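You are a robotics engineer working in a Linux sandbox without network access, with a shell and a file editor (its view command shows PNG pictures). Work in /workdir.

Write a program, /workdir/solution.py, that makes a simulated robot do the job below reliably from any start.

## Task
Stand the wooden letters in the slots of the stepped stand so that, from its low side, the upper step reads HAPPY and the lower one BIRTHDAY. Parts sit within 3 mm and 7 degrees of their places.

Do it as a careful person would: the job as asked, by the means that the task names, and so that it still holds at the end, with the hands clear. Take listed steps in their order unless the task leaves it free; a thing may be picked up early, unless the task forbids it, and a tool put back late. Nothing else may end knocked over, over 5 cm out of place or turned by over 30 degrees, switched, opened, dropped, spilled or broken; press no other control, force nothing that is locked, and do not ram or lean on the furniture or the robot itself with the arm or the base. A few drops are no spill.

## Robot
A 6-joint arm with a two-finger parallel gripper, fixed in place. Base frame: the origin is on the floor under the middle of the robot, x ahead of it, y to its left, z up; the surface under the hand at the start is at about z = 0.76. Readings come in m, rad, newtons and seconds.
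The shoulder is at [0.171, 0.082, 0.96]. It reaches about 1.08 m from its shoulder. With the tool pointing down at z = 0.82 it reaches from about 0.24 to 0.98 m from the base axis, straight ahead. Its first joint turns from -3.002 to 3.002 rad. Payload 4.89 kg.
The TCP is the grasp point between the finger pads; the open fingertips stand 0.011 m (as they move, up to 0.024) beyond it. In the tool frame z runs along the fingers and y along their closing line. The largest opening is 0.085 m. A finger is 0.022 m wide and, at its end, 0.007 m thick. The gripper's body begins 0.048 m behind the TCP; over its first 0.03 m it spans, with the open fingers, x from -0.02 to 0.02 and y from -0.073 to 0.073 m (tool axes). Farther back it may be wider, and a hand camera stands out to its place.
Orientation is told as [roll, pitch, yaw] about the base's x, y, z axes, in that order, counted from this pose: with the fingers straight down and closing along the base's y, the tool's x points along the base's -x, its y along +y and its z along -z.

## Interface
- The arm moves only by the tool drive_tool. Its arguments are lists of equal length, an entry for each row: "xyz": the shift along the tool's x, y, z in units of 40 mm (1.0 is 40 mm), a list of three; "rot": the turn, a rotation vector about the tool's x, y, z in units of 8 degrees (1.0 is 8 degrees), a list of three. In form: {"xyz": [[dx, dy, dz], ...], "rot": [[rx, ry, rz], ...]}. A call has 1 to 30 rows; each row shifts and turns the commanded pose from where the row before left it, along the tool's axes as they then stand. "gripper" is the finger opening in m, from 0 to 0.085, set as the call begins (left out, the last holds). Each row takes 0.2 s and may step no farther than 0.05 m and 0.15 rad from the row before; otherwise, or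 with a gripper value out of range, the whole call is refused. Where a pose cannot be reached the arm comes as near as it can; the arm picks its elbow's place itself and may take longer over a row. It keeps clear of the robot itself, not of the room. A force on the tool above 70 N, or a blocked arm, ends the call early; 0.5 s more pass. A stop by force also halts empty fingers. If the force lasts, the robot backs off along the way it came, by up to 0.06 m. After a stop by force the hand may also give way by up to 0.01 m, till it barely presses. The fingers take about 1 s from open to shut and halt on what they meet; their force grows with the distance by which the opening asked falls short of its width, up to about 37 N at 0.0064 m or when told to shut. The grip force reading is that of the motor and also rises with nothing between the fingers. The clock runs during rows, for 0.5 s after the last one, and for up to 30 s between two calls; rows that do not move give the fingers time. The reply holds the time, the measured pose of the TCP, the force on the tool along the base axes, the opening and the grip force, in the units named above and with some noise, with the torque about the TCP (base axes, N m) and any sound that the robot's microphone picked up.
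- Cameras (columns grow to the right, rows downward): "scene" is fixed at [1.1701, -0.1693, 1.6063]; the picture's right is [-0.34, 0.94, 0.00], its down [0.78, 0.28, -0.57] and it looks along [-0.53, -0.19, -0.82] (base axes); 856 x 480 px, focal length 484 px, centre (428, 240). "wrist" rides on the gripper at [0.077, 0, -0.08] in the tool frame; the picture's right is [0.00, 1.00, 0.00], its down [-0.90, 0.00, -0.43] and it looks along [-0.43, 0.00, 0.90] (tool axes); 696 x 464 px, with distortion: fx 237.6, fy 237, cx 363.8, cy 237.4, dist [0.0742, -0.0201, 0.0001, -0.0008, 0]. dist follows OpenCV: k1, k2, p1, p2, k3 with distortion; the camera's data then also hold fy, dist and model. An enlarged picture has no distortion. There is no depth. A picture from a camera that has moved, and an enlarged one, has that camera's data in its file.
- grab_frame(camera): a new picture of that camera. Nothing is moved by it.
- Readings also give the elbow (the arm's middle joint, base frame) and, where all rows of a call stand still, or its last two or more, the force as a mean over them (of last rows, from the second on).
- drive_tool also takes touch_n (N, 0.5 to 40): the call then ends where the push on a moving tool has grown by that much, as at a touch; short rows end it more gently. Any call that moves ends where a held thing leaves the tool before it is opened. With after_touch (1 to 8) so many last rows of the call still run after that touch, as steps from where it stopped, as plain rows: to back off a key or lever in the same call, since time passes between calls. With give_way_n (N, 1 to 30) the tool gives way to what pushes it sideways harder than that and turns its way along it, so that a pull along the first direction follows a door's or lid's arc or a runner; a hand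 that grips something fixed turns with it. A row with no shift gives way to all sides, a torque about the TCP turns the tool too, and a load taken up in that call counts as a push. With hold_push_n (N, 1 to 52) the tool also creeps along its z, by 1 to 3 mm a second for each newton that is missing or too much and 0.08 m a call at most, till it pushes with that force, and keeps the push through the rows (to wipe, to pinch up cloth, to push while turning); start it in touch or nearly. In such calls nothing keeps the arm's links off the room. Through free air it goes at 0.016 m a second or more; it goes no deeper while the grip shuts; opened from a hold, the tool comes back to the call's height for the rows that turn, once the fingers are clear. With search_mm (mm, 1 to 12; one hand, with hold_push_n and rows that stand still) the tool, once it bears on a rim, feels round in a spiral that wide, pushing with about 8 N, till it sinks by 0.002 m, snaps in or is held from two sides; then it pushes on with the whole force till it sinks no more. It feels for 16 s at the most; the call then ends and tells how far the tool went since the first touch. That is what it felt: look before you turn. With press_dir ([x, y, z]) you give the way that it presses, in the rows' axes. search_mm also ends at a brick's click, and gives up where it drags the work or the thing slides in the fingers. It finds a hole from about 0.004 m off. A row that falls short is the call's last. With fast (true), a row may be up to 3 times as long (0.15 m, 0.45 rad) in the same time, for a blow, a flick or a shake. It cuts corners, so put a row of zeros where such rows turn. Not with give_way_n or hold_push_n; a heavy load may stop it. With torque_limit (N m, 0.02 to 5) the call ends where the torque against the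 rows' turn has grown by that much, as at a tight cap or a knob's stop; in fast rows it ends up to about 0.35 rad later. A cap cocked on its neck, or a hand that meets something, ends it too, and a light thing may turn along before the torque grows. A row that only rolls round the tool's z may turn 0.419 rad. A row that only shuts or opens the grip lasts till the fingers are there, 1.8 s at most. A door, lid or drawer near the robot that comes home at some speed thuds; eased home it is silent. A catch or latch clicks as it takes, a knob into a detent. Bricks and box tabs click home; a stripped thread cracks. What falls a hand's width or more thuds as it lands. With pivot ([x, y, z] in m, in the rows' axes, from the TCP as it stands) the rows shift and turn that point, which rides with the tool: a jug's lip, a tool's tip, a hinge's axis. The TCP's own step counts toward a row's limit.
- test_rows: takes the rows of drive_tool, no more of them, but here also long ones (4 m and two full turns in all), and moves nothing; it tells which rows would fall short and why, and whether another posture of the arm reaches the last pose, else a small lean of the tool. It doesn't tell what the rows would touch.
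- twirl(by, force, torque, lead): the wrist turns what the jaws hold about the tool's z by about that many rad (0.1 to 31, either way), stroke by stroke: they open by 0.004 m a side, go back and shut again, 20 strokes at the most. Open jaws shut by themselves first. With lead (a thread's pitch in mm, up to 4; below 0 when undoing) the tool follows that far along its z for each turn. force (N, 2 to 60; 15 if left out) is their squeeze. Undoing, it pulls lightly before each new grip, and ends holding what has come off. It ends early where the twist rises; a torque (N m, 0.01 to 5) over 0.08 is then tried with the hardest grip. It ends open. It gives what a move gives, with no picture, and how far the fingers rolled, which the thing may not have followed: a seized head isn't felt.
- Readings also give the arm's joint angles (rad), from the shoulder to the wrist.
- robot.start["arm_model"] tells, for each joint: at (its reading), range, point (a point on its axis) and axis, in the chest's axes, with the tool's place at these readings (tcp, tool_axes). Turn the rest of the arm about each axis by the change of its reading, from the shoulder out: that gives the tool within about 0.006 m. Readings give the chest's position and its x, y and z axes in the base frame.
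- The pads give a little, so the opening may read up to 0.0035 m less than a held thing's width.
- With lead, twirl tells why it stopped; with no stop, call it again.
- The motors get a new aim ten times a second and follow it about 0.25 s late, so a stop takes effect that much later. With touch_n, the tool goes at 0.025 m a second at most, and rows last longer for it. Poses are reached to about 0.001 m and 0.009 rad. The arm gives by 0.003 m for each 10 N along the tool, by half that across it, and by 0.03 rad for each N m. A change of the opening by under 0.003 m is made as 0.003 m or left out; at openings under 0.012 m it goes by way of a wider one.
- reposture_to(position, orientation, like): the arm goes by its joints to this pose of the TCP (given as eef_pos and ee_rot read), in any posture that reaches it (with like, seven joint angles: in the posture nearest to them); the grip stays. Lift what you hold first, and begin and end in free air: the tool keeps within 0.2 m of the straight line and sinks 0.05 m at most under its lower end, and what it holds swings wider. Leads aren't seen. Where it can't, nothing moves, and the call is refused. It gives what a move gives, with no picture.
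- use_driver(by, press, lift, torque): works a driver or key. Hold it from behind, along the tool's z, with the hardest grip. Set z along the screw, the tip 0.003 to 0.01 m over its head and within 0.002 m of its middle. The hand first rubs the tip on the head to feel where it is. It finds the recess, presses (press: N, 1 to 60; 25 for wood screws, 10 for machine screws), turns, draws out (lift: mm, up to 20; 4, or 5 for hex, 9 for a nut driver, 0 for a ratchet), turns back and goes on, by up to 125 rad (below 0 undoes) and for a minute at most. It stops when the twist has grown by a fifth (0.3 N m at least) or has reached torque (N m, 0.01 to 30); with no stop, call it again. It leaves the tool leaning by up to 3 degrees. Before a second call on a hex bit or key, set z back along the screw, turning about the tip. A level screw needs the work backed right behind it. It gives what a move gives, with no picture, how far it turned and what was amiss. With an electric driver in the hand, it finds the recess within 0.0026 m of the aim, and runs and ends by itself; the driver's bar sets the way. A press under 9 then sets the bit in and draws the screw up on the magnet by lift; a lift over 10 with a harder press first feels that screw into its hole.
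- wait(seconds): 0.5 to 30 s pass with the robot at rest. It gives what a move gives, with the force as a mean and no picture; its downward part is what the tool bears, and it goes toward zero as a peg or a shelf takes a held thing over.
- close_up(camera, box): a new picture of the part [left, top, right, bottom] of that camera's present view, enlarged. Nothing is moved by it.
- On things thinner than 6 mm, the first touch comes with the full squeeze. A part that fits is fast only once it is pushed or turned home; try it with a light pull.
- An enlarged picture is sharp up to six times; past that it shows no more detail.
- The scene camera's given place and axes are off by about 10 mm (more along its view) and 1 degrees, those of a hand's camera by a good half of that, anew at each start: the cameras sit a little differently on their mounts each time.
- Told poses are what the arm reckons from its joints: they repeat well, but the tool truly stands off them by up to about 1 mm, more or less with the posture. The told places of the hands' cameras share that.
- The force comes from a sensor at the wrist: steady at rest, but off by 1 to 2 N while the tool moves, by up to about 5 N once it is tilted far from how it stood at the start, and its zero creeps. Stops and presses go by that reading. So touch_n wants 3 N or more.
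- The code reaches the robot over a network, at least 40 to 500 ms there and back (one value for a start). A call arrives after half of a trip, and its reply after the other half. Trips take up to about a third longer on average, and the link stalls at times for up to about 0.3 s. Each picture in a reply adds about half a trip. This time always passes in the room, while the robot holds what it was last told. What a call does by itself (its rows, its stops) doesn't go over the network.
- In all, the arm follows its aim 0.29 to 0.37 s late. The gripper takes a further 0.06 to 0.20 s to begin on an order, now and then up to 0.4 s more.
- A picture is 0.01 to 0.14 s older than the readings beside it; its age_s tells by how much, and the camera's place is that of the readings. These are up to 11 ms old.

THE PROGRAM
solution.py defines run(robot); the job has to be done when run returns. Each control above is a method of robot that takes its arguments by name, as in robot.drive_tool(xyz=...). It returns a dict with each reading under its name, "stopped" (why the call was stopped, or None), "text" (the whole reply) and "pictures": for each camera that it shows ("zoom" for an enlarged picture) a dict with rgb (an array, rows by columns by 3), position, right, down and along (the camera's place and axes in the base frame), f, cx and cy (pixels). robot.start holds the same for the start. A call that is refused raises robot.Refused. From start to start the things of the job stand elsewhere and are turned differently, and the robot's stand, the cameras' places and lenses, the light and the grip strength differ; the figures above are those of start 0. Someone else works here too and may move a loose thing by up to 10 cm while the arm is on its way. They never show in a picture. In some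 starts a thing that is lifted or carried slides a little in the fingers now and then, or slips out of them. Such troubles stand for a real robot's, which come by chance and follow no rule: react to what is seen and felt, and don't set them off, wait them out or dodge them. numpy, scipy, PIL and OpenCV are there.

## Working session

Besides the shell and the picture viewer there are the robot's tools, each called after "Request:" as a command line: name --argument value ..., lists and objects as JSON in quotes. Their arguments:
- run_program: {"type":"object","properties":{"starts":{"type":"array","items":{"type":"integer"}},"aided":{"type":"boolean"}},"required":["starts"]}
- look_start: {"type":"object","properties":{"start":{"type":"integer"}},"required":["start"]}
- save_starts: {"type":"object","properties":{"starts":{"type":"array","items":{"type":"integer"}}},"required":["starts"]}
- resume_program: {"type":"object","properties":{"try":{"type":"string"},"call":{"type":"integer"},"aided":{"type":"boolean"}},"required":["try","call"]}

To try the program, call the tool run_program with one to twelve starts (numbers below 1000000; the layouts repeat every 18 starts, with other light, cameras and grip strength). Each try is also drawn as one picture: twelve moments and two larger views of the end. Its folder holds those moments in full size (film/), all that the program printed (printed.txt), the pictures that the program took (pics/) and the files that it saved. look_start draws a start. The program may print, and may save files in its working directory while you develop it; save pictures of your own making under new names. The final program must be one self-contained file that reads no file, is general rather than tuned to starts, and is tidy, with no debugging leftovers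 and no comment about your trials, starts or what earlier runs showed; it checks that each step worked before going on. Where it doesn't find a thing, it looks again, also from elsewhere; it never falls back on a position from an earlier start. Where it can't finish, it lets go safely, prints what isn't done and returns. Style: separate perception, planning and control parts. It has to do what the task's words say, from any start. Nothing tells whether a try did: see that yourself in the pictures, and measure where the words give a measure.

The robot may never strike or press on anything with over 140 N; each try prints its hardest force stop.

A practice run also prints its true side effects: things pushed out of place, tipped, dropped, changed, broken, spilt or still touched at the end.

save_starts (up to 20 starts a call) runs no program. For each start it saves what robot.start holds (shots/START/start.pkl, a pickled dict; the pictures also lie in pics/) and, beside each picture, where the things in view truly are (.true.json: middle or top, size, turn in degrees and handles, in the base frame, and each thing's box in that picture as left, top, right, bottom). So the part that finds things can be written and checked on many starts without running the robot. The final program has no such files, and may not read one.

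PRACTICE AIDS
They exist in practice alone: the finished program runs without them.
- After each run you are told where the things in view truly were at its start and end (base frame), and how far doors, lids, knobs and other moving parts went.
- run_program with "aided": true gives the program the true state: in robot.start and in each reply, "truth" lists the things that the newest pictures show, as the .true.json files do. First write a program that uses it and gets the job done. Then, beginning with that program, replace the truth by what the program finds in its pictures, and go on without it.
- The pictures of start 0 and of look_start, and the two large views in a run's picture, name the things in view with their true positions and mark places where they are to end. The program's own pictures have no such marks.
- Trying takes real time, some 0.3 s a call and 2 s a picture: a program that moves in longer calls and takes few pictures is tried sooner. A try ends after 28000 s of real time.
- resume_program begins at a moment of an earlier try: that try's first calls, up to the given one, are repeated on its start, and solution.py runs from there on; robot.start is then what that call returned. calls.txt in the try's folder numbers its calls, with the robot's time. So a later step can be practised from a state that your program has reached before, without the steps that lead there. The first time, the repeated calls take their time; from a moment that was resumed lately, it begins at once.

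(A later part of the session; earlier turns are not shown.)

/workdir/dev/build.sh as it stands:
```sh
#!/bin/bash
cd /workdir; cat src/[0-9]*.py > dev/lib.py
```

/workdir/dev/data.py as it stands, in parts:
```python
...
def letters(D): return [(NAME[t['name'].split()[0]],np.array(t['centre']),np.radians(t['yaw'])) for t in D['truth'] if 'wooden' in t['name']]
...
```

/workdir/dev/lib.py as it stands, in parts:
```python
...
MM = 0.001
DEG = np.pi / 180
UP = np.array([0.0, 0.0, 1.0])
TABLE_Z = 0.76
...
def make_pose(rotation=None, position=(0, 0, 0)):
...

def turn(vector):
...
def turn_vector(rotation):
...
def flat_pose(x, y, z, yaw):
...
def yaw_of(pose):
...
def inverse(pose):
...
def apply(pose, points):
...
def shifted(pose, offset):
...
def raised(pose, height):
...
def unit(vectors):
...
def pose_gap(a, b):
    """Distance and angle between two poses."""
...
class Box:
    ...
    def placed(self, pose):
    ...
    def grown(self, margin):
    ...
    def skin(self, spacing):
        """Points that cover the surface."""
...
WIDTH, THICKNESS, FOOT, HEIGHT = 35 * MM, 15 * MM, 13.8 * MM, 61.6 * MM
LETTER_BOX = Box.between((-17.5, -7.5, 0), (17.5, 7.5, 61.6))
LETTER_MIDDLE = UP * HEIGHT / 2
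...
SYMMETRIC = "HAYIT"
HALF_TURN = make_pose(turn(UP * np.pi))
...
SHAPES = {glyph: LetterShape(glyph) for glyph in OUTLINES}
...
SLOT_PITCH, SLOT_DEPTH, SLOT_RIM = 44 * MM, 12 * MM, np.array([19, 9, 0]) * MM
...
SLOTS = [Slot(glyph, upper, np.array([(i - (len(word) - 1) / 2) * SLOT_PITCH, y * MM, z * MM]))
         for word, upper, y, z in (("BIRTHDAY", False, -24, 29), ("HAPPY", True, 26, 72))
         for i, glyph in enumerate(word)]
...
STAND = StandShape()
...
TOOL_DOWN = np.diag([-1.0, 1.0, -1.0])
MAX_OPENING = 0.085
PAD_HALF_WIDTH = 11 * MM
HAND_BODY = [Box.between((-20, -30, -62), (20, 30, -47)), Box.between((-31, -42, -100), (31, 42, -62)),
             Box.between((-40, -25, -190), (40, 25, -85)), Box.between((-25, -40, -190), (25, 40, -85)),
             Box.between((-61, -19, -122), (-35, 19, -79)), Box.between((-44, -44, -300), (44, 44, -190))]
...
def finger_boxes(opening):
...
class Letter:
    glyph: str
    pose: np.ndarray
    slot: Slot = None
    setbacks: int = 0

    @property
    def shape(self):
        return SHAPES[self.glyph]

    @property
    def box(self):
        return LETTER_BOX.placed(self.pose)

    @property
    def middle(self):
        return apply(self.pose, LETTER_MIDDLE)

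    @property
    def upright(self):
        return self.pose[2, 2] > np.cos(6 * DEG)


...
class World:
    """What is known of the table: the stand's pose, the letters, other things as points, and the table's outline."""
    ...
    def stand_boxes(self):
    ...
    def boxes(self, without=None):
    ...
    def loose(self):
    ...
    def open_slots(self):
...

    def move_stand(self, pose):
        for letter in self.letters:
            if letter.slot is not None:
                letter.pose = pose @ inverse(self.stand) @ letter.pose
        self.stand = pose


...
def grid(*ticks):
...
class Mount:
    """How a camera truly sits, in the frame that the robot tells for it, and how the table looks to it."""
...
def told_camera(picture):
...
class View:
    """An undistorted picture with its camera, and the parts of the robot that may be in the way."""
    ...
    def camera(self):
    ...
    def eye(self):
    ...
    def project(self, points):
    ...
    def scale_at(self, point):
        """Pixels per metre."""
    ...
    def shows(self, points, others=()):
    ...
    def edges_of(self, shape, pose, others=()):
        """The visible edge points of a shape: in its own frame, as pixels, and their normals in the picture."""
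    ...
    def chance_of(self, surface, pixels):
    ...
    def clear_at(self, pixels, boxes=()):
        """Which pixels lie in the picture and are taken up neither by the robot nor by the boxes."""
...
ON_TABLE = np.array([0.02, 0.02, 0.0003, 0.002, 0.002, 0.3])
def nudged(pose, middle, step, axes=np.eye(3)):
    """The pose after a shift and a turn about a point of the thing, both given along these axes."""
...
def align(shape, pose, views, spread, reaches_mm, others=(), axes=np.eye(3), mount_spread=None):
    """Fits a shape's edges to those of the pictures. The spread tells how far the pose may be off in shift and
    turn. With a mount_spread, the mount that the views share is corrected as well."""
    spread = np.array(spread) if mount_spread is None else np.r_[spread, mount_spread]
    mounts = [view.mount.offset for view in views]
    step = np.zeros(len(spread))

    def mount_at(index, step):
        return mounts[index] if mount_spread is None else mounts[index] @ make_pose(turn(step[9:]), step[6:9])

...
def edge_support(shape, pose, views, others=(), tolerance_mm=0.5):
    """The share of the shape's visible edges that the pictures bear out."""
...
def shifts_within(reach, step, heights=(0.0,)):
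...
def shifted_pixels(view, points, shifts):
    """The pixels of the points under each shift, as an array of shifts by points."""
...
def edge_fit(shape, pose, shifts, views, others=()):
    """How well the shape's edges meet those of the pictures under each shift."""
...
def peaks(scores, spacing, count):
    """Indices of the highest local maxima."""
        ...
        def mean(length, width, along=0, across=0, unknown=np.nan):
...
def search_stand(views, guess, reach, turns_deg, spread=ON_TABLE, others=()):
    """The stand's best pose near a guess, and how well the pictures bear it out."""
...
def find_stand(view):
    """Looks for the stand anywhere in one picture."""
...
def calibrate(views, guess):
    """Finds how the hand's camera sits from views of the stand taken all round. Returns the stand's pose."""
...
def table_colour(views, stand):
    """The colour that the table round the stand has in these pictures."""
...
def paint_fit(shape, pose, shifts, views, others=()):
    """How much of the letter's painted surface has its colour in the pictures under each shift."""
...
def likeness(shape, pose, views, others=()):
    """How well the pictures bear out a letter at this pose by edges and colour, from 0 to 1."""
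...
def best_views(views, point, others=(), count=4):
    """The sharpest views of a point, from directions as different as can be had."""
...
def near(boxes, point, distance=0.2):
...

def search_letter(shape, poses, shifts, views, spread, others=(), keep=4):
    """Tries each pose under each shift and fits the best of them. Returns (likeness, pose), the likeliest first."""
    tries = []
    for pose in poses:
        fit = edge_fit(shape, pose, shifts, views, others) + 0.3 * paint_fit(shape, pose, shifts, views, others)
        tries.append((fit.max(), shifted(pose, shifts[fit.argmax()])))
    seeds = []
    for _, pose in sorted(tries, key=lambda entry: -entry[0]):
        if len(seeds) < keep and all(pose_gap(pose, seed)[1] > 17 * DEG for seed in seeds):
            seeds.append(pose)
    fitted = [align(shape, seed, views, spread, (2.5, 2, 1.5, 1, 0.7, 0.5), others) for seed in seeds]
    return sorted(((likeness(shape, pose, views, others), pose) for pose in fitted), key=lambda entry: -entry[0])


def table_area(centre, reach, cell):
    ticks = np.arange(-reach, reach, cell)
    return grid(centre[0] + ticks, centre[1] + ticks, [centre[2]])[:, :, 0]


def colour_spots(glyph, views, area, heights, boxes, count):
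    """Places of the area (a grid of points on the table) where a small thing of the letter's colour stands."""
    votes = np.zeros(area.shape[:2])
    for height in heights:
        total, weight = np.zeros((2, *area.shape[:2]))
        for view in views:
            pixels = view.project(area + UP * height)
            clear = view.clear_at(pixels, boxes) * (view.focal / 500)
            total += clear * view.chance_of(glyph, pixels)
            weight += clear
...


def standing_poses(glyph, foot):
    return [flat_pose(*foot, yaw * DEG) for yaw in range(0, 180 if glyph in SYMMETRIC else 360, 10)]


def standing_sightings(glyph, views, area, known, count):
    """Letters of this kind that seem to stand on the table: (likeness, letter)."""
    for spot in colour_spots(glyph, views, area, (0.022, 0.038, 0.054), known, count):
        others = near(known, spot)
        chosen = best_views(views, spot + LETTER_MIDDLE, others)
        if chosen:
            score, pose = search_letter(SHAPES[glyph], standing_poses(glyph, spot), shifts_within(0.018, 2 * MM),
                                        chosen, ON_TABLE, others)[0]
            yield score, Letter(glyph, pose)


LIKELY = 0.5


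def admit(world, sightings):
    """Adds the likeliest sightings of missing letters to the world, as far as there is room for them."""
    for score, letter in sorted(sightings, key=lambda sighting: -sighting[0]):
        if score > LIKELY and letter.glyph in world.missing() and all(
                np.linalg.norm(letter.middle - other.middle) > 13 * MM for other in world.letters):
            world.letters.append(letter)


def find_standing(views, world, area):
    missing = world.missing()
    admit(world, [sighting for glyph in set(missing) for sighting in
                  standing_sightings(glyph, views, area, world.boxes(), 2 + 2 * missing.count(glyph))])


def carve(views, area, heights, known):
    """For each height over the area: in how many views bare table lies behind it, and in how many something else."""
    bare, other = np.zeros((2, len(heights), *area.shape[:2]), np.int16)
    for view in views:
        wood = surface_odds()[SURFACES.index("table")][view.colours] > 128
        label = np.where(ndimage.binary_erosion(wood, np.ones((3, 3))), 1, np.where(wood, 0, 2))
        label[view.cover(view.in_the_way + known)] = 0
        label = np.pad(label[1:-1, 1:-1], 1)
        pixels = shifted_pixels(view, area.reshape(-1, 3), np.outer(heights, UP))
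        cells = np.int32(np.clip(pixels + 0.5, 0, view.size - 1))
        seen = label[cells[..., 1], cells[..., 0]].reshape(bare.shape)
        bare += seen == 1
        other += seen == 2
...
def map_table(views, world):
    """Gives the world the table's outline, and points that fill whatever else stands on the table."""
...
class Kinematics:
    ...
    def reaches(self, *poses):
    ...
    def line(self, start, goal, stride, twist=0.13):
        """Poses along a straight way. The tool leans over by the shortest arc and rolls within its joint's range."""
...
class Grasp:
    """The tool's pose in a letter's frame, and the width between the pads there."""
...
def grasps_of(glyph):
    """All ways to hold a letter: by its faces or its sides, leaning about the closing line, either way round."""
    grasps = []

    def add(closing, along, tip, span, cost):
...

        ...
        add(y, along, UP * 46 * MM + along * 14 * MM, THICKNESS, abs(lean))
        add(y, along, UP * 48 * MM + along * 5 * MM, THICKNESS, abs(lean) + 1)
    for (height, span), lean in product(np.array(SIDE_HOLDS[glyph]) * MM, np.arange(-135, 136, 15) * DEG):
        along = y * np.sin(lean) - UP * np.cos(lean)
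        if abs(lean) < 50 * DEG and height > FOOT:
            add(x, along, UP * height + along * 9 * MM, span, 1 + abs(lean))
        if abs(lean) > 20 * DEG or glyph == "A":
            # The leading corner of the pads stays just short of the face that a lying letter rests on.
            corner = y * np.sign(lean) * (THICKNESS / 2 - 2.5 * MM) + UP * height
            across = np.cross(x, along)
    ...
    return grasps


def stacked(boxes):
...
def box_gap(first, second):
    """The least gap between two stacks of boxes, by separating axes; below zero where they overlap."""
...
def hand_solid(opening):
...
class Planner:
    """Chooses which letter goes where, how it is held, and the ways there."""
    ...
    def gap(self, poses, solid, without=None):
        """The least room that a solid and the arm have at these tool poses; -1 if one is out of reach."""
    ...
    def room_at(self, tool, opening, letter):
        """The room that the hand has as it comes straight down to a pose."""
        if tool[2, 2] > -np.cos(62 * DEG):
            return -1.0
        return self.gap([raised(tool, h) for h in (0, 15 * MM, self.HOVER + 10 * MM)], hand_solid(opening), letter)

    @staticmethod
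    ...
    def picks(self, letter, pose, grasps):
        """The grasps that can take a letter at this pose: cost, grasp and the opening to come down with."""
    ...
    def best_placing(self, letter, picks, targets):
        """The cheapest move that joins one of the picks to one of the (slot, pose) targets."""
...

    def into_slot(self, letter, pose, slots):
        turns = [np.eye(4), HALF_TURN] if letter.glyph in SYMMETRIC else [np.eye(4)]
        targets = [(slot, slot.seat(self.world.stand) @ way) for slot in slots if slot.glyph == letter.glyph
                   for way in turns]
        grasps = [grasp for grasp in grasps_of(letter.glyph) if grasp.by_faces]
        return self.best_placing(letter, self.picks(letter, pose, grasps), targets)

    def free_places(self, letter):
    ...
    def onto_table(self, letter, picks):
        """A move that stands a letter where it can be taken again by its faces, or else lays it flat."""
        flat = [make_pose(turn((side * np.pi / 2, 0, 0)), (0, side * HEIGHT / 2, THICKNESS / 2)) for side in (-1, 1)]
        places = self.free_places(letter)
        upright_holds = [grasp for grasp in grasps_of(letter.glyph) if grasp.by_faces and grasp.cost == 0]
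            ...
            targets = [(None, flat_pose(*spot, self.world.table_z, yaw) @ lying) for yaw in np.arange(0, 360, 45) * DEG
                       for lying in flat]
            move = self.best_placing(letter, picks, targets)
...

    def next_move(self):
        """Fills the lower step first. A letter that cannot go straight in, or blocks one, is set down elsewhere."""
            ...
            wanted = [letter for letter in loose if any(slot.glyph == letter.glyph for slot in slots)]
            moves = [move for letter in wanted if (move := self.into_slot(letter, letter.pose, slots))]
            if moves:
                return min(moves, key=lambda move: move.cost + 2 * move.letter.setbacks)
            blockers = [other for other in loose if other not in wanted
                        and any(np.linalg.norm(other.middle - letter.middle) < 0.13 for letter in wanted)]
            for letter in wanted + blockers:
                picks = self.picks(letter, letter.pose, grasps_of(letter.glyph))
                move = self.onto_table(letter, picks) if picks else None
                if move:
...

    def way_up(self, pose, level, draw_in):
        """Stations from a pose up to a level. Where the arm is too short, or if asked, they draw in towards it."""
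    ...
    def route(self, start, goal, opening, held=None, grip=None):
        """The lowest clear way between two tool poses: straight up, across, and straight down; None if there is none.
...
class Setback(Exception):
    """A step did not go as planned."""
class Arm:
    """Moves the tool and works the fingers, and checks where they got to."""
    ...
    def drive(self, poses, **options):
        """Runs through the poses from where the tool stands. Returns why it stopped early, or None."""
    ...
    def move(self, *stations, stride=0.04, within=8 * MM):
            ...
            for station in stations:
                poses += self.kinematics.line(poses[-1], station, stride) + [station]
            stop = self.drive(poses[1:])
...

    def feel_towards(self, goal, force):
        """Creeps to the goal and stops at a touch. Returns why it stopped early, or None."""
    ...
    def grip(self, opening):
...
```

```bash
cd /workdir && python3 - <<'E'
s=open('src/35_letters.py').read()
a=s.index("def colour_spots("); b=s.index("def standing_poses")
s=s[:a]+'''def colour_contrast(glyph, views, area, heights, boxes):
    """For each height over the area, how much more the letter's colour shows there than round about."""
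    points = area.reshape(-1, 3)
    total, weight = np.zeros((2, len(heights), len(points)), np.float32)
    for view in views:
        pixels = shifted_pixels(view, points, np.outer(heights, UP))
        clear = view.clear_at(pixels, boxes) * np.float32(min(view.focal / 500, 1))
        total += clear * view.chance_of(glyph, pixels)
        weight += clear
    votes = (total / (weight + 0.5)).reshape(-1, *area.shape[:2])
    across = np.array([0, 1, 1]) / (area[1, 0, 0] - area[0, 0, 0])
    return ndimage.gaussian_filter(votes, 7 * MM * across) - 1.5 * ndimage.gaussian_filter(votes, 30 * MM * across)


'''+s[b:]
a=s.index("def standing_poses")
s=s[:a]+'''def standing_sightings(glyph, views, area, known, count):
    """Letters of this kind that seem to stand on the table: (likeness, letter)."""
    contrast = colour_contrast(glyph, views, area, (0.022, 0.038, 0.054), known).mean(0)
    for x, y in peaks(contrast, 9, count):
        others = near(known, area[x, y])
        chosen = best_views(views, area[x, y] + LETTER_MIDDLE, others)
        if chosen and contrast[x, y] > 0.08:
            poses = [flat_pose(*area[x, y], yaw * DEG) for yaw in range(0, 180 if glyph in SYMMETRIC else 360, 10)]
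            score, pose = search_letter(SHAPES[glyph], poses, shifts_within(0.018, 2 * MM), chosen, ON_TABLE, others)
            yield score, Letter(glyph, pose)


@lru_cache
def attitudes():
    """Rotations spread over all the ways that a letter can lie, those square to the table among them."""
    rotations = []
    for slant in np.arange(0, 181, 15) * DEG:
        around = max(1, 4 * round(6 * np.sin(slant)))
        rotations += [(yaw, slant, roll) for roll in np.arange(around) * 2 * np.pi / around
                      for yaw in np.arange(0, 360, 15) * DEG]
    return Rotation.from_euler("ZYZ", rotations).as_matrix()


def colour_poses(shape, spot, views, others, count=150):
    """The poses round a spot in which most of the letter's body falls on its colour and the space next to it not."""
    body = shape.paint[::4] - shape.paint.mean(0)
    halo = LETTER_BOX.grown(4 * MM).skin(16 * MM) - shape.paint.mean(0)
    weights = np.r_[np.full(len(body), 1 / len(body)), np.full(len(halo), -0.5 / len(halo))]
    ticks = np.arange(-30, 31) * 2 * MM
    cube = spot + grid(ticks, ticks, ticks).reshape(-1, 3)
    shown = [(view.shows(cube, others), view.chance_of(shape.glyph, view.project(cube))) for view in views]
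    votes = sum(seen * chance for seen, chance in shown) / (sum(seen for seen, _ in shown) + 0.3)
    votes = votes.reshape((len(ticks),) * 3) ** 2
    turned = np.vstack([body, halo]) @ attitudes().transpose(0, 2, 1)
    shifts = shifts_within(8 * MM, 4 * MM, np.array([-8, -4, 0, 4, 8]) * MM)
    fits = []
    for shift in shifts:
        cells = np.int32((turned + shift) / (2 * MM) + 30.5).clip(0, 60)
        fits.append(votes[cells[..., 0], cells[..., 1], cells[..., 2]] @ weights)
    fits = np.array(fits)
    return [make_pose(attitudes()[i], spot + shifts[fits[:, i].argmax()] - attitudes()[i] @ shape.paint.mean(0))
            for i in np.argsort(-fits.max(0))[:count]]


ANY_POSE = np.array([0.01, 0.01, 0.01, 0.2, 0.2, 0.2])


def fallen_sightings(glyph, views, area, known, count):
    """Letters of this kind that seem to lie or lean anywhere over the area: (likeness, letter)."""
    shape, heights = SHAPES[glyph], np.arange(0.002, 0.135, 0.006)
    contrast = ndimage.gaussian_filter1d(colour_contrast(glyph, views, area, heights, known), 1.0, 0, mode="nearest")
    for level, x, y in peaks(contrast, (11, 11, 11), count):
        spot = area[x, y] + UP * max(heights[level], 8 * MM)
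        others = near(known, spot, 0.12)
        chosen = best_views(views, spot, others)
        if len(chosen) > 1 and contrast[level, x, y] > 0.06:
            shifts = shifts_within(4 * MM, 2 * MM, np.arange(-4, 5, 2) * MM)
            score, pose = search_letter(shape, colour_poses(shape, spot, chosen, others), shifts, chosen, ANY_POSE,
                                        others, keep=10)
            yield score, Letter(glyph, pose)


LIKELY = 0.5


def find_missing(world, views, area, sightings_of):
    """Adds the likeliest sightings of missing letters to the world, as far as there is room for them."""
    missing, known = world.missing(), [letter.box for letter in world.letters]
    sightings = [sighting for glyph in set(missing) for sighting in
                 sightings_of(glyph, views, area, world.stand_boxes() + known, 1 + 2 * missing.count(glyph))]
    for score, letter in sorted(sightings, key=lambda sighting: -sighting[0]):
        if score > LIKELY and letter.glyph in world.missing() and all(
                np.linalg.norm(letter.middle - other.middle) > 13 * MM for other in world.letters):
            world.letters.append(letter)
            world.note_seat(letter)


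def refine_letter(letter, views, others, reach=6 * MM, spread=ON_TABLE):
    """The letter's pose close to where it was last seen, with its likeness."""
    poses = [nudged(letter.pose, LETTER_MIDDLE, np.r_[0, 0, 0, UP * angle * DEG]) for angle in range(-12, 13, 4)]
    return search_letter(letter.shape, poses, shifts_within(reach, MM), views, spread, near(others, letter.middle))


def refine_held(letter, tool, view):
    """The pose of a letter that may have slid or turned between the pads, with its likeness."""
    axes = tool[:3, :3]
    poses = [nudged(letter.pose, LETTER_MIDDLE, np.array([0, 0, 0, 0, angle * DEG, 0]), axes)
             for angle in range(-20, 21, 4)]
    slides = grid(np.arange(-5, 5.1), [0], np.arange(-5, 5.1)).reshape(-1, 3) * MM @ axes.T
    sinks = np.outer(np.arange(0, 20, 6) * MM, axes[:, 1] * axes[2, 1] - UP)
    shifts = (slides + sinks[:, None]).reshape(-1, 3)
    return search_letter(letter.shape, poses, shifts, [view], np.array([0.01, 0.001, 0.01, 0.005, 0.2, 0.005]),
                         axes=axes, keep=5, apart=3 * DEG)
'''
a=s.index("def search_letter"); b=s.index("def table_area")
s=s[:a]+'''def search_letter(shape, poses, shifts, views, spread, others=(), axes=np.eye(3), keep=4, apart=17 * DEG):
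    """Tries each pose under each shift and fits the best of them. Returns the highest likeness and its pose."""
    tries = []
    for pose in poses:
        fit = edge_fit(shape, pose, shifts, views, others) + 0.3 * paint_fit(shape, pose, shifts, views, others)
        tries.append((fit.max(), shifted(pose, shifts[fit.argmax()])))
    seeds = []
    for _, pose in sorted(tries, key=lambda entry: -entry[0]):
        if len(seeds) < keep and all(pose_gap(pose, seed)[1] > apart for seed in seeds):
            seeds.append(pose)
    fitted = [align(shape, seed, views, spread, (2.5, 2, 1.5, 1, 0.7, 0.5), others, axes) for seed in seeds]
    return max(((likeness(shape, pose, views, others), pose) for pose in fitted), key=lambda entry: entry[0])


'''+s[b:]
open('src/35_letters.py','w').write(s)

s=open('src/15_world.py').read()
s=s.replace('''    def move_stand(self''','''    def note_seat(self, letter):
        """Notes the slot that a letter sits in, if it is one of its own and it reads the right way round."""
        letter.slot = None
        for slot, seat in self.seats(letter.glyph, self.open_slots()):
            apart = np.linalg.norm(apply(seat, LETTER_MIDDLE) - letter.middle)
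            if apart < 3.5 * MM and pose_gap(seat, letter.pose)[1] < 6 * DEG:
                letter.slot, letter.pose = slot, seat

    def seats(self, glyph, slots):
        """Each of these slots that is meant for the glyph, with each pose in which it reads right there."""
        ways = [np.eye(4), HALF_TURN] if glyph in SYMMETRIC else [np.eye(4)]
        return [(slot, slot.seat(self.stand) @ way) for slot in slots if slot.glyph == glyph for way in ways]

    def move_stand(self''')
open('src/15_world.py','w').write(s)

s=open('src/55_plan.py').read()
s=s.replace('''        add(y, along, UP * 48 * MM + along * 5 * MM, THICKNESS, abs(lean) + 1)
''','''        add(y, along, UP * 48 * MM + along * 5 * MM, THICKNESS, abs(lean) + 1)
    for lean in np.array([75, -75, 90, -90, 110, -110, 135, -135, 180]) * DEG:
        along = x * np.sin(lean) - UP * np.cos(lean)
        add(y, along, UP * (12 if abs(lean) > 2 else 36) * MM + along * 7 * MM, THICKNESS, 3)
    for side, lean in product((y, -y), np.array([0, 20, -20]) * DEG):
        along = side * np.cos(lean) + x * np.sin(lean)
        add(UP, along, LETTER_MIDDLE + side * (4.5 * MM - PAD_HALF_WIDTH * abs(np.sin(lean))), HEIGHT, 3)
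''')
s=s.replace('''"""All ways to hold a letter: by its faces or its sides, leaning about the closing line, either way round."""''','''"""All ways to hold a letter: by its faces, ends or sides, leaning about the closing line, either way round."""''')
s=s.replace('''        """The room that the hand has as it comes straight down to a pose."""
        if tool[2, 2] > -np.cos(62 * DEG):
            return -1.0
        return self.gap([raised(tool, h) for h in (0, 15 * MM, self.HOVER + 10 * MM)], hand_solid(opening), letter)
''','''        """The room that the hand has as it comes down to a pose."""
        if tool[2, 2] > -np.cos(62 * DEG) or abs(tool[2, 1]) > 0.8:
            return -1.0
        way = [self.above(tool, height) for height in (0, 15 * MM, 40 * MM, self.HOVER + 10 * MM)]
        return self.gap(way, hand_solid(opening), letter)

    @staticmethod
    def above(tool, height):
        """A pose over the tool's, on the steepest line that runs along the pads."""
        return shifted(tool, unit(UP - tool[:3, 1] * tool[2, 1]) * height)
''')
s=s.replace('''        turns = [np.eye(4), HALF_TURN] if letter.glyph in SYMMETRIC else [np.eye(4)]
        targets = [(slot, slot.seat(self.world.stand) @ way) for slot in slots if slot.glyph == letter.glyph
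                   for way in turns]
        grasps = [grasp for grasp in grasps_of(letter.glyph) if grasp.by_faces]
        return self.best_placing(letter, self.picks(letter, pose, grasps), targets)
''','''        others = [other.box for other in self.world.loose() if other is not letter]
        targets = [(slot, seat) for slot, seat in self.world.seats(letter.glyph, slots) if not others or box_gap(
            stacked([LETTER_BOX.placed(raised(seat, h)) for h in (0, HEIGHT)]), stacked(others)) > 3 * MM]
        grasps = [grasp for grasp in grasps_of(letter.glyph) if grasp.by_faces and grasp.cost < 3]
        return self.best_placing(letter, self.picks(letter, letter.pose, grasps), targets)
''').replace("def into_slot(self, letter, pose, slots)","def into_slot(self, letter, slots)").replace("self.into_slot(letter, letter.pose, slots)","self.into_slot(letter, slots)")
s=s.replace('''        flat = [make_pose(turn((side * np.pi / 2, 0, 0)), (0, side * HEIGHT / 2, THICKNESS / 2)) for side in (-1, 1)]
''','''        lying_poses = [make_pose(turn(axis * np.pi / 2), np.cross(UP, axis) * HEIGHT / 2 + UP * rest / 2)
                       for axis, rest in zip(np.vstack([np.eye(3)[:2], -np.eye(3)[:2]]), (THICKNESS, WIDTH) * 2)]
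''').replace("for lying in flat]","for lying in lying_poses]").replace("or else lays it flat","or else lays it in the open")
s=s.replace('''            blockers = [other for other in loose if other not in wanted
                        and any(np.linalg.norm(other.middle - letter.middle) < 0.13 for letter in wanted)]
            for letter in wanted + blockers:
''','''            places = [letter.middle for letter in wanted] + [slot.seat(self.world.stand)[:3, 3] for slot in slots]
            blockers = [other for other in loose if wanted and other not in wanted
                        and any(np.linalg.norm(other.middle - place) < 0.12 for place in places)]
            for letter in sorted(wanted + blockers, key=lambda letter: letter.parkings):
''').replace("move = self.onto_table(letter, picks) if picks else None","move = self.onto_table(letter, picks) if picks and letter.parkings < 3 else None")
s+='''
    def viewpoints(self, target, camera_in_tool, distance, count):
        """Clear tool poses from which the hand's camera sees a point at a slant, from sides as different as can be."""
        outward = unit((target - self.kinematics.base) * (1, 1, 0))
        found = []
        for azimuth in np.arange(0, 360, 30) * DEG:
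            back = turn(UP * azimuth) @ unit(UP - 0.7 * outward)
            for tilt, roll in product(np.array([0, 20, 40]) * DEG, np.array([0, 45, -45, 90, -90, 135, -135]) * DEG):
                axes = turn(np.cross(outward, UP) * tilt) @ turn(UP * (np.arctan2(*outward[1::-1]) + roll)) @ TOOL_DOWN
                tool = make_pose(axes, target + back * distance - axes @ camera_in_tool[:3, 3])
                x, y, z = apply(inverse(tool @ camera_in_tool), target)
                if (abs(x) < 0.8 * z and -0.55 * z < y < 0 and tool[2, 3] > self.world.table_z + 0.17
                        and self.gap([tool], hand_solid(MAX_OPENING)) > 0.02):
                    found.append(tool)
                    break
        return [found[i] for i in sorted({round(k * len(found) / count) % len(found) for k in range(count) if found})]
'''
open('src/55_plan.py','w').write(s)
s=open('src/15_world.py').read()
s=s.replace("    setbacks: int = 0\n","    setbacks: int = 0\n    parkings: int = 0\n")
open('src/15_world.py','w').write(s)

s=open('src/70_arm.py').read()
s=s.replace("self.kinematics.line(poses[-1], station, stride) + [station]","self.kinematics.line(poses[-1], station, stride) + [station] * 2")
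s+='''
    def feel_for_hole(self):
        """Presses down lightly and feels round until what is held sinks in."""
        self.drive([self.pose] * 3, hold_push_n=8, search_mm=4, press_dir=(-UP @ self.pose[:3, :3]).tolist())


class HandCamera:
    """Takes views with the camera on the wrist."""

    def __init__(self, arm):
        self.arm, self.mount = arm, Mount()
        self.lens = arm.robot.start["pictures"]["wrist"]
        self.size = np.array(np.shape(self.lens["rgb"])[1::-1])
        self.in_tool = inverse(arm.pose) @ told_camera(self.lens)

    def crop(self, centre, zoom):
        half = self.size / 2 / zoom
        centre = np.clip(centre, half, self.size - half)
        box = [int(round(edge)) for edge in (*(centre - half), *(centre + half))]
        picture = self.arm.robot.close_up(camera="wrist", box=box)["pictures"]["zoom"]
        hand = finger_boxes(self.arm.opening + 7 * MM) + HAND_BODY[:1]
        return View(picture, self.mount, [box.grown(3 * MM).placed(self.arm.pose) for box in hand])

    def wide(self):
        return self.crop(self.size / 2, 1)

    def panorama(self):
        """The whole view, and enlarged halves of its part above the fingers."""
        return [self.wide()] + [self.crop(self.size * (side, 0.3), 2) for side in (0.27, 0.75)]

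    def close_on(self, point, span):
        """A view of a point that takes in about this span from top to bottom."""
        local = apply(inverse(self.arm.pose @ self.in_tool @ self.mount.offset), point)
        ray = local[:2] / max(local[2], 0.01)
        k1, k2 = self.lens.get("dist", (0, 0))[:2]
        bulge = 1 + k1 * min(ray @ ray, 2) + k2 * min(ray @ ray, 2) ** 2
        zoom = self.size[1] / (self.lens["f"] * span / max(local[2], 0.01))
        return self.crop(ray * bulge * self.lens["f"] + (self.lens["cx"], self.lens["cy"]), np.clip(zoom, 1, 6))
'''
open('src/70_arm.py','w').write(s)
E
cat > src/80_job.py <<'E'


# ======================================================================================
# The job
# ======================================================================================

class Scout:
    """Moves the hand's camera about to build the world and keep it true."""
    HEIGHT = TABLE_Z + 0.35
    # Bearing from the stand's (degrees), distance from the base and outward lean (degrees) of the overview poses.
    TOUR = [(48, 0.52, 0), (16, 0.52, 0), (-16, 0.52, 0), (-48, 0.52, 0),
            (-38, 0.72, 10), (-13, 0.72, 10), (13, 0.72, 10), (38, 0.72, 10)]

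    def __init__(self, arm, camera):
        self.arm, self.camera = arm, camera
        self.world = self.planner = None

    def bearing_of(self, point):
        return np.arctan2(*(point - self.arm.kinematics.base)[1::-1])

    def fly_to(self, bearing, distance, lean=0.0, roll=0.0):
        """Goes to a pose high over the table. Returns False if it is out of reach."""
        outward = np.array([np.cos(bearing), np.sin(bearing), 0])
        axes = turn(np.cross(outward, UP) * lean) @ turn(UP * (bearing + roll)) @ TOOL_DOWN
        goal = make_pose(axes, self.arm.kinematics.base * (1, 1, 0) + outward * distance + UP * self.HEIGHT)
        if not self.arm.kinematics.reaches(goal):
            return False
        if self.planner:
            self.travel(goal)
        else:
            self.arm.move(raised(self.arm.pose, max(0, self.HEIGHT - 0.03 - self.arm.pose[2, 3])), goal)
        return True

    def travel(self, goal, within=8 * MM):
        stations = self.planner.route(self.arm.pose, goal, self.arm.opening)
        if stations is None:
            raise Setback("there is no clear way for the hand")
        self.arm.move(*stations, within=within)

    def tour(self, bearing):
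        return [view for offset, distance, lean in self.TOUR
                if self.fly_to(bearing + offset * DEG, distance, lean * DEG) for view in self.camera.panorama()]

    @staticmethod
    def stand_in(views):
        for view in views:
            pose, support = find_stand(view)
            if support > 0.65:
                return flat_pose(*pose[:2, 3], TABLE_Z, yaw_of(pose))
        return None

    def survey(self):
        """Finds the stand, calibrates the hand's camera on it, and finds the letters and all that is in the way."""
        rough = self.stand_in([View(self.arm.robot.start["pictures"]["scene"], Mount())])
        ahead = self.bearing_of((self.arm.pose if rough is None else rough)[:3, 3])
        for bearing in ahead + np.array([0, 0, 50, -50]) * DEG:
            views = self.tour(bearing)
            guess = self.stand_in(views[::-3][::-1][1:] if False else views[::3][1:] + views[:1])
            if guess is None:
                continue
            distance = min(np.linalg.norm((guess[:3, 3] - self.arm.kinematics.base)[:2]), 0.8)
            for roll, lean in ((90, 0), (155, 20), (-90, 20), (-150, 0)):
                if self.fly_to(self.bearing_of(guess[:3, 3]), distance - 0.003 * lean, lean * DEG, roll * DEG):
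                    views.append(self.camera.close_on(guess[:3, 3], 0.4))
            telling = [view for view in views if view.shows(apply(guess, STAND.points)).mean() > 0.4]
            stand = calibrate(telling, guess)
            if np.mean([edge_support(STAND, stand, [view]) > 0.55 for view in telling]) > 0.85:
                break
        else:
            raise Setback("the stand was not found")
        self.camera.mount.table_rgb = table_colour(telling, stand)
        self.world = World(stand)
        find_missing(self.world, views, table_area(stand[:3, 3], 0.7, 5 * MM), standing_sightings)
        map_table(views, self.world)
        self.planner = Planner(self.world, self.arm.kinematics)

    def track_stand(self, views, others=()):
        """Follows small shifts of the stand. Returns False if it is in view but not where it was."""
        world = self.world
        others = [letter.box for letter in world.letters] + list(others)
        if sum(len(view.edges_of(STAND, world.stand, others)[0]) for view in views) < 60:
            return True
        pose, support = search_stand(views, world.stand, 6 * MM, [0], ON_TABLE * (0.2, 0.2, 1, 0.5, 0.5, 0.03), others)
        if support > 0.45:
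            world.move_stand(flat_pose(*pose[:2, 3], world.table_z, yaw_of(pose)))
        return support > 0.45

    def check_surroundings(self, target):
        """Makes sure that the things round a letter are still where they were."""
        view, world = self.camera.wide(), self.world
        seen = view.shows(apply(world.stand, STAND.points), [letter.box for letter in world.letters])
        if seen.mean() > 0.4 and search_stand([view], world.stand, 6 * MM, [0], others=world.boxes()[2:])[1] < 0.4:
            raise Setback("the stand is not where it was")
        for letter in world.loose():
            others = world.boxes(letter)
            if (letter is not target and np.linalg.norm(letter.middle - target.middle) < 0.2
                    and view.shows(apply(letter.pose, letter.shape.paint), others).mean() > 0.8
                    and refine_letter(letter, [view], others, 4 * MM)[0] < 0.3):
                raise Setback(f"the {letter.glyph} is not where it was")

    def views_round(self, point, span, distance=0.32, count=4):
        views = []
        for pose in self.planner.viewpoints(point, self.camera.in_tool, distance, count):
            self.travel(pose)
            views += [self.camera.wide(), self.camera.close_on(point, span)]
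        return views

    def update(self, views):
        """Brings the world in line with fresh views: what has moved is looked for anew."""
        world = self.world
        clearest = sorted(views, key=lambda view: -view.shows(apply(world.stand, STAND.points)).mean())[:4]
        if not self.track_stand(clearest):
            guess = self.stand_in(clearest)
            if guess is not None:
                world.move_stand(flat_pose(*guess[:2, 3], world.table_z, yaw_of(guess)))
                self.track_stand(clearest)
        for letter in list(world.letters):
            others = near(world.boxes(letter), letter.middle)
            chosen = [view for view in best_views(views, letter.middle, others) if view.scale_at(letter.middle) > 600]
            if len(chosen) > 1:
                spread = ON_TABLE if letter.upright and letter.slot is None else ANY_POSE * 0.3
                ways = [letter.pose] + [letter.pose @ HALF_TURN] * (letter.glyph not in SYMMETRIC)
                score, letter.pose = max((refine_letter(Letter(letter.glyph, pose), chosen, others, 3 * MM, spread)
                                          for pose in ways), key=lambda entry: entry[0])
                world.note_seat(letter)
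                if score < 0.45:
                    world.letters.remove(letter)

    def look_for_missing(self, views, centre, reach):
        for sightings_of in (standing_sightings, fallen_sightings):
            if self.world.missing():
                find_missing(self.world, views, table_area(centre, reach, 5 * MM), sightings_of)

    def look_round(self, point):
        """Looks closely at the table round a point."""
        centre = np.r_[point[:2], self.world.table_z]
        views = self.views_round(centre + UP * 0.03, 0.3)
        self.update(views)
        self.look_for_missing(views, centre, 0.3)

    def look_everywhere(self, turn_aside):
        views = self.tour(self.bearing_of(self.world.stand[:3, 3]) + turn_aside)
        self.update(views)
        self.look_for_missing(views, self.world.stand[:3, 3], 0.7)


class Job:
    """Moves the letters one by one, checks each step, and starts afresh from what it sees when one goes wrong."""
    MAX_STEPS, MAX_SEARCHES, TOUCH_N = 45, 4, 5

    def __init__(self, robot):
        self.arm = Arm(robot)
        self.camera = HandCamera(self.arm)
        self.scout = Scout(self.arm, self.camera)
        self.held = self.grip = self.span = None

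    @property
    def world(self):
        return self.scout.world

    @property
    def planner(self):
        return self.scout.planner

    def pick(self, move):
        letter = move.letter
        self.arm.grip(move.opening)
        self.scout.travel(self.planner.above(letter.pose @ move.grasp.tool, Planner.HOVER))
        self.scout.check_surroundings(letter)
        score, pose = refine_letter(letter, [self.camera.close_on(letter.middle, 0.1)], self.world.boxes(letter))
        if score < 0.35:
            raise Setback(f"the {letter.glyph} is not where it was")
        letter.pose, tool = pose, pose @ move.grasp.tool
        if self.planner.room_at(tool, move.opening, letter) < 0:
            raise Setback(f"there is no room to take the {letter.glyph}")
        self.arm.move(self.planner.above(tool, Planner.HOVER - 15 * MM), within=MM)
        if self.arm.feel_towards(tool, self.TOUCH_N):
            raise Setback(f"the fingers met something on the way to the {letter.glyph}")
        self.arm.grip(0)
        self.held, self.span = letter, move.grasp.span
        self.grip = inverse(self.arm.pose) @ letter.pose
        self.grip[1, 3] = inverse(move.grasp.tool)[1, 3]
        self.look_at_held()

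    def holding(self):
        return self.held is not None and abs(self.arm.opening - self.span) < 4 * MM

    def look_at_held(self):
        """Makes sure that the letter is still between the pads, and finds how it sits there."""
        letter = self.held
        letter.pose = self.arm.pose @ self.grip
        if not self.holding():
            raise Setback(f"the {letter.glyph} is not between the fingers")
        score, pose = refine_held(letter, self.arm.pose, self.camera.close_on(letter.middle, 0.085))
        if score > 0.3:
            letter.pose, self.grip = pose, inverse(self.arm.pose) @ pose

    def carry(self, target):
        """Lifts the held letter and brings it over its target."""
        goal = raised(target @ inverse(self.grip), Planner.HOVER)
        stations = self.planner.route(self.arm.pose, goal, self.span, self.held, self.grip)
        if stations is None:
            raise Setback(f"there is no clear way for the {self.held.glyph}")
        self.arm.move(*stations[:-1], stride=0.03)
        self.look_at_held()

    def lower(self, target, height):
        """Brings the held letter straight over its target and feels its way down to a height above it."""
        goal = raised(target @ inverse(self.grip), height)
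        if self.planner.gap([target @ inverse(self.grip)], hand_solid(round(self.span, 3)), self.held) < 0:
            raise Setback(f"the {self.held.glyph} sits too badly in the fingers")
        self.arm.move(raised(goal, max(0, self.arm.pose[2, 3] - goal[2, 3])), within=0.4 * MM)
        self.arm.feel_towards(goal, self.TOUCH_N)
        if not self.holding():
            raise Setback(f"the {self.held.glyph} slipped out of the fingers")
        return (self.arm.pose @ self.grip)[2, 3] - target[2, 3]

    def release(self):
        self.arm.grip(self.span + Planner.RELEASE)
        self.held.pose, self.held = self.arm.pose @ self.grip, None
        self.arm.move(raised(self.arm.pose, Planner.HOVER), stride=0.015)

    def insert(self, slot, target):
        letter, in_stand = self.held, inverse(self.world.stand) @ target

        def sighted_seat(span):
            view = self.camera.close_on((self.world.stand @ in_stand)[:3, 3] + UP * SLOT_DEPTH, span)
            if not self.scout.track_stand([view]):
                raise Setback("the stand is not where it was")
            return self.world.stand @ in_stand

        self.carry(target)
        self.lower(sighted_seat(0.22), SLOT_DEPTH + 8 * MM)
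        for _ in range(3):
            self.look_at_held()
            seat = sighted_seat(0.15)
            if self.lower(seat, -2 * MM) > 3 * MM:
                self.look_at_held()
                if 3 * MM < letter.pose[2, 3] - seat[2, 3] < SLOT_DEPTH + 3 * MM:
                    self.arm.feel_for_hole()
            if self.holding() and (self.arm.pose @ self.grip)[2, 3] - seat[2, 3] < 3 * MM:
                break
            self.arm.move(raised(self.arm.pose, SLOT_DEPTH + 4 * MM), stride=0.01)
        else:
            raise Setback(f"the {letter.glyph} does not go into its slot")
        self.release()
        view = self.camera.close_on(letter.middle, 0.13)
        self.scout.track_stand([view])
        score, letter.pose = refine_letter(letter, [view], self.world.boxes(letter), 2 * MM, ANY_POSE * 0.1)
        self.world.note_seat(letter)
        if score < 0.3 or letter.slot is not slot:
            raise Setback(f"the {letter.glyph} does not seem to sit in its slot")

    def set_down(self, target):
        letter = self.held
        letter.parkings += 1
        self.carry(target)
        self.lower(target, 15 * MM)
        self.look_at_held()
        if self.lower(target, -3 * MM) > 6 * MM:
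            raise Setback(f"the {letter.glyph} met something above the table")
        self.release()
        letter.pose = target
        score, letter.pose = refine_letter(letter, [self.camera.close_on(letter.middle, 0.1)], self.world.boxes(letter))
        if score < 0.35:
            raise Setback(f"the {letter.glyph} did not stay as it was set down")

    def free_hand(self):
        """Sets down whatever is still held, and lifts the hand clear."""
        if self.holding():
            self.held.pose = self.arm.pose @ self.grip
            grasp = Grasp(inverse(self.grip), self.span, 0)
            move = self.planner.onto_table(self.held, [(0, grasp, self.span)])
            try:
                if move:
                    self.set_down(move.target)
            except Setback as setback:
                print(f"Setback: {setback}.")
        if self.holding():
            self.arm.feel_towards(raised(self.arm.pose, self.world.table_z + 0.03 - self.arm.pose[2, 3]), self.TOUCH_N)
        if self.held is not None:
            self.arm.grip(max(self.span, self.arm.opening) + Planner.RELEASE)
            self.held = None
        self.arm.move(*self.planner.way_up(self.arm.pose, self.world.table_z + 0.2, False), stride=0.02)

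    def step(self, move):
        try:
            self.pick(move)
            if move.slot:
                self.insert(move.slot, move.target)
            else:
                self.set_down(move.target)
        except Setback as setback:
            print(f"Setback: {setback}.")
            move.letter.setbacks += 1
            place = self.arm.pose[:3, 3]
            if self.held is not None and not self.holding():
                self.world.letters.remove(self.held)
            self.free_hand()
            self.scout.look_round(place)

    def work(self):
        self.scout.survey()
        searches, inspected = 0, True
        for _ in range(self.MAX_STEPS):
            if self.world.missing() and searches < self.MAX_SEARCHES:
                self.scout.look_everywhere((8, -8, 25, -25)[searches] * DEG)
                searches += 1
                continue
            move = self.planner.next_move()
            upper_begun = any(letter.slot and letter.slot.upper for letter in self.world.letters)
            if not inspected and (move is None or (move.slot and move.slot.upper and not upper_begun)):
                self.scout.look_round(self.world.stand[:3, 3])
                inspected = True
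            elif move is None:
                return
            else:
                self.step(move)
                inspected = False


def run(robot):
    job = Job(robot)
    try:
        job.work()
    except (Setback, robot.Refused) as reason:
        print(f"Stopped: {reason}.")
    undone = SLOTS if job.world is None else job.world.open_slots()
    if undone:
        print("Not done: " + ", ".join(f"{slot.glyph} on the {'upper' if slot.upper else 'lower'} step" for slot in undone))
    else:
        print("The stand reads HAPPY BIRTHDAY.")
E
sed -i 's/views\[::-3\]\[::-1\]\[1:\] if False else //' src/80_job.py
cat > dev/hook.py <<'E'


# ---- development hook: logs the steps and compares with the truth where it is given
import pickle, time
LOG=open('log.txt','w'); TRUTH={}; JOB=[]
NAME=dict(red='H',yellow='A',blue='P',green='Y',orange='B',teal='I',pink='R',purple='T',white='D')
def say(*a): print(round(JOB[0].arm.reading['clock']),*a,file=LOG,flush=True)
_print=print
def print(*a,**k):
    _print(*a,**k)
    if 'file' not in k: say('>>',*a)
def wrap(owner,name,after):
    f=owner[name] if isinstance(owner,dict) else getattr(owner,name)
    def g(*a,**k):
        t=time.time(); r=f(*a,**k); after(r,*a,**k); return r
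    if isinstance(owner,dict): owner[name]=g
    else: setattr(owner,name,g)
G=globals()
def delta(a,b):
    d=inverse(a)@b; m=apply(d,LETTER_MIDDLE)-LETTER_MIDDLE; return ' '.join(f'{v:.1f}' for v in m*1000)+' | '+' '.join(f'{v:.1f}' for v in turn_vector(d[:3,:3])/DEG)
wrap(G,'refine_held',lambda r,l,tool,view: say('  held',l.glyph,round(r[0],2),delta(l.pose,r[1])))
wrap(G,'refine_letter',lambda r,l,views,*a: say('  refine',l.glyph,len(views),round(views[0].scale_at(l.middle)),round(r[0],2),delta(l.pose,r[1])))
wrap(G,'search_stand',lambda r,views,guess,reach,*a,**k: reach<0.01 and say('  stand',round(r[1],2),delta(guess,r[0])))
wrap(G,'calibrate',lambda r,views,guess: say('calibrated',len(views),np.round(r[:3,3],4),round(yaw_of(r)/DEG,2),np.round(np.percentile([edge_support(STAND,r,[v]) for v in views],[0,15,50]),2)))
wrap(G,'find_missing',lambda r,w,views,area,f: say('find',f.__name__,'missing',w.missing(),[(l.glyph,np.round(l.middle,3).tolist(),round(np.arccos(min(1,l.pose[2,2]))/DEG)) for l in w.loose() if not l.upright]))
wrap(Planner,'next_move',lambda m,p: m and say('MOVE',m.letter.glyph,'slot' if m.slot else 'park',round(m.grasp.span*1000),'tilt',round(np.arccos(min(1,-(m.letter.pose@m.grasp.tool)[2,2]))/DEG),'cost',round(m.cost,1),np.round(m.letter.middle,3)))
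wrap(Job,'lower',lambda r,j,target,h: say('  lower',round(h*1000),'->',round(r*1000,1),delta(target,j.arm.pose@j.grip)))
def _hole(self,f=Arm.feel_for_hole):
    a=self.pose; f(self); say('  SEARCH',np.round(apply(inverse(a@JOB[0].grip),self.pose[:3,3])*1000-apply(inverse(a@JOB[0].grip),a[:3,3])*1000,1),(self.reading['stopped'] or '')[17:60])
Arm.feel_for_hole=_hole
wrap(Job,'__init__',lambda r,j,robot: JOB.append(j))
E
cat > dev/mk.sh <<'E'
#!/bin/bash
cd /workdir; dev/build.sh; cat dev/lib.py "$@" > solution.py; python3 -c "import runpy; runpy.run_path('/workdir/solution.py')"; rm -f log.txt
E
chmod +x dev/mk.sh; dev/mk.sh dev/hook.py
```

```text
(no output)
```

Request:
run_program --starts '[29]' --aided true

```text
start 29: the program ran to its end; ended at 3058 s after 1348 calls; force stops 0; side effects: none; picture: runs/010_start29/film.png
truly, at the start (base frame, m): stepped letter stand middle [0.706, -0.217, 0.796], turned -133.0 degrees; red wooden letter middle [0.643, -0.12, 0.791], turned -31.0 degrees; yellow wooden letter middle [0.74, 0.018, 0.791], turned 89.0 degrees; blue wooden letter middle [0.436, -0.245, 0.791], turned -122.0 degrees; blue wooden letter middle [0.501, -0.353, 0.791], turned 8.0 degrees; green wooden letter middle [1.041, -0.056, 0.791], turned -107.0 degrees; orange wooden letter middle [0.411, -0.363, 0.791], turned -79.0 degrees; teal wooden letter middle [0.89, -0.005, 0.791], turned -42.0 degrees; pink wooden letter middle [0.626, -0.175, 0.791], turned 111.0 degrees; purple wooden letter middle [0.561, -0.401, 0.791], turned 16.0 degrees; red wooden letter middle [0.977, -0.011, 0.791], turned -140.0 degrees; white wooden letter middle [0.464, -0.418, 0.791], turned 2.0 degrees; yellow wooden letter middle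 [0.885, 0.082, 0.791], turned -115.0 degrees; green wooden letter middle [0.543, -0.106, 0.791], turned 12.0 degrees
truly, at the end (base frame, m): stepped letter stand middle [0.697, -0.217, 0.796], turned -132.0 degrees; red wooden letter middle [0.643, -0.12, 0.791], turned -31.0 degrees; yellow wooden letter middle [0.531, -0.17, 0.791], turned 46.0 degrees; blue wooden letter middle [0.685, -0.024, 0.767], turned 180.0 degrees; blue wooden letter middle [0.687, -0.267, 0.851], turned -131.0 degrees; green wooden letter middle [1.041, -0.056, 0.791], turned -107.0 degrees; orange wooden letter middle [0.782, -0.087, 0.808], turned -132.0 degrees; teal wooden letter middle [0.753, -0.119, 0.808], turned -132.0 degrees; pink wooden letter middle [0.723, -0.152, 0.808], turned -132.0 degrees; purple wooden letter middle [0.693, -0.185, 0.808], turned 48.0 degrees; red wooden letter middle [0.665, -0.218, 0.808], turned -132.0 degrees; white wooden letter middle [0.635, -0.251, 0.808], turned -132.0 degrees; yellow wooden letter middle [0.606, -0.284, 0.808], turned -132.0 degrees; green wooden letter middle [0.576, -0.316, 0.808], turned 48.0 degrees
Setback: the arm was stopped: stopped in row 10: the held thing left the tool; the commanded pose is now the measured one.
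Setback: the A sits too badly in the fingers.
Setback: the A sits too badly in the fingers.
Setback: the D does not seem to sit in its slot.
Setback: the D does not seem to sit in its slot.
Setback: the A sits too badly in the fingers.
Setback: the arm was stopped: stopped in row 7: the held thing left the tool; the commanded pose is now the measured one.
Setback: the A sits too badly in the fingers.
Setback: the A sits too badly in the fingers.
Setback: the arm was stopped: stopped in row 5: the held thing left the tool; the commanded pose is now the measured one.
Setback: the T does not seem to sit in its slot.
Setback: the B does not go into its slot.
Setback: the B does not go into its slot.
Setback: the I does not seem to sit in its slot.
Setback: the D is not between the fingers.
Setback: the arm was stopped: stopped in row 10: the held thing left the tool; the commanded pose is now the measured one.
Setback: the A is not where it was.
Setback: the A is not where it was.
Setback: the A is not where it was.
Setback: the A is not where it was.
Setback: the A is not where it was.
Setback: the D is not where it was.
Setback: the D is not where it was.
Setback: the D is not where it was.
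Not done: D on the lower step, H on the upper step, A on the upper step, P on the upper step, Y on the upper step
```

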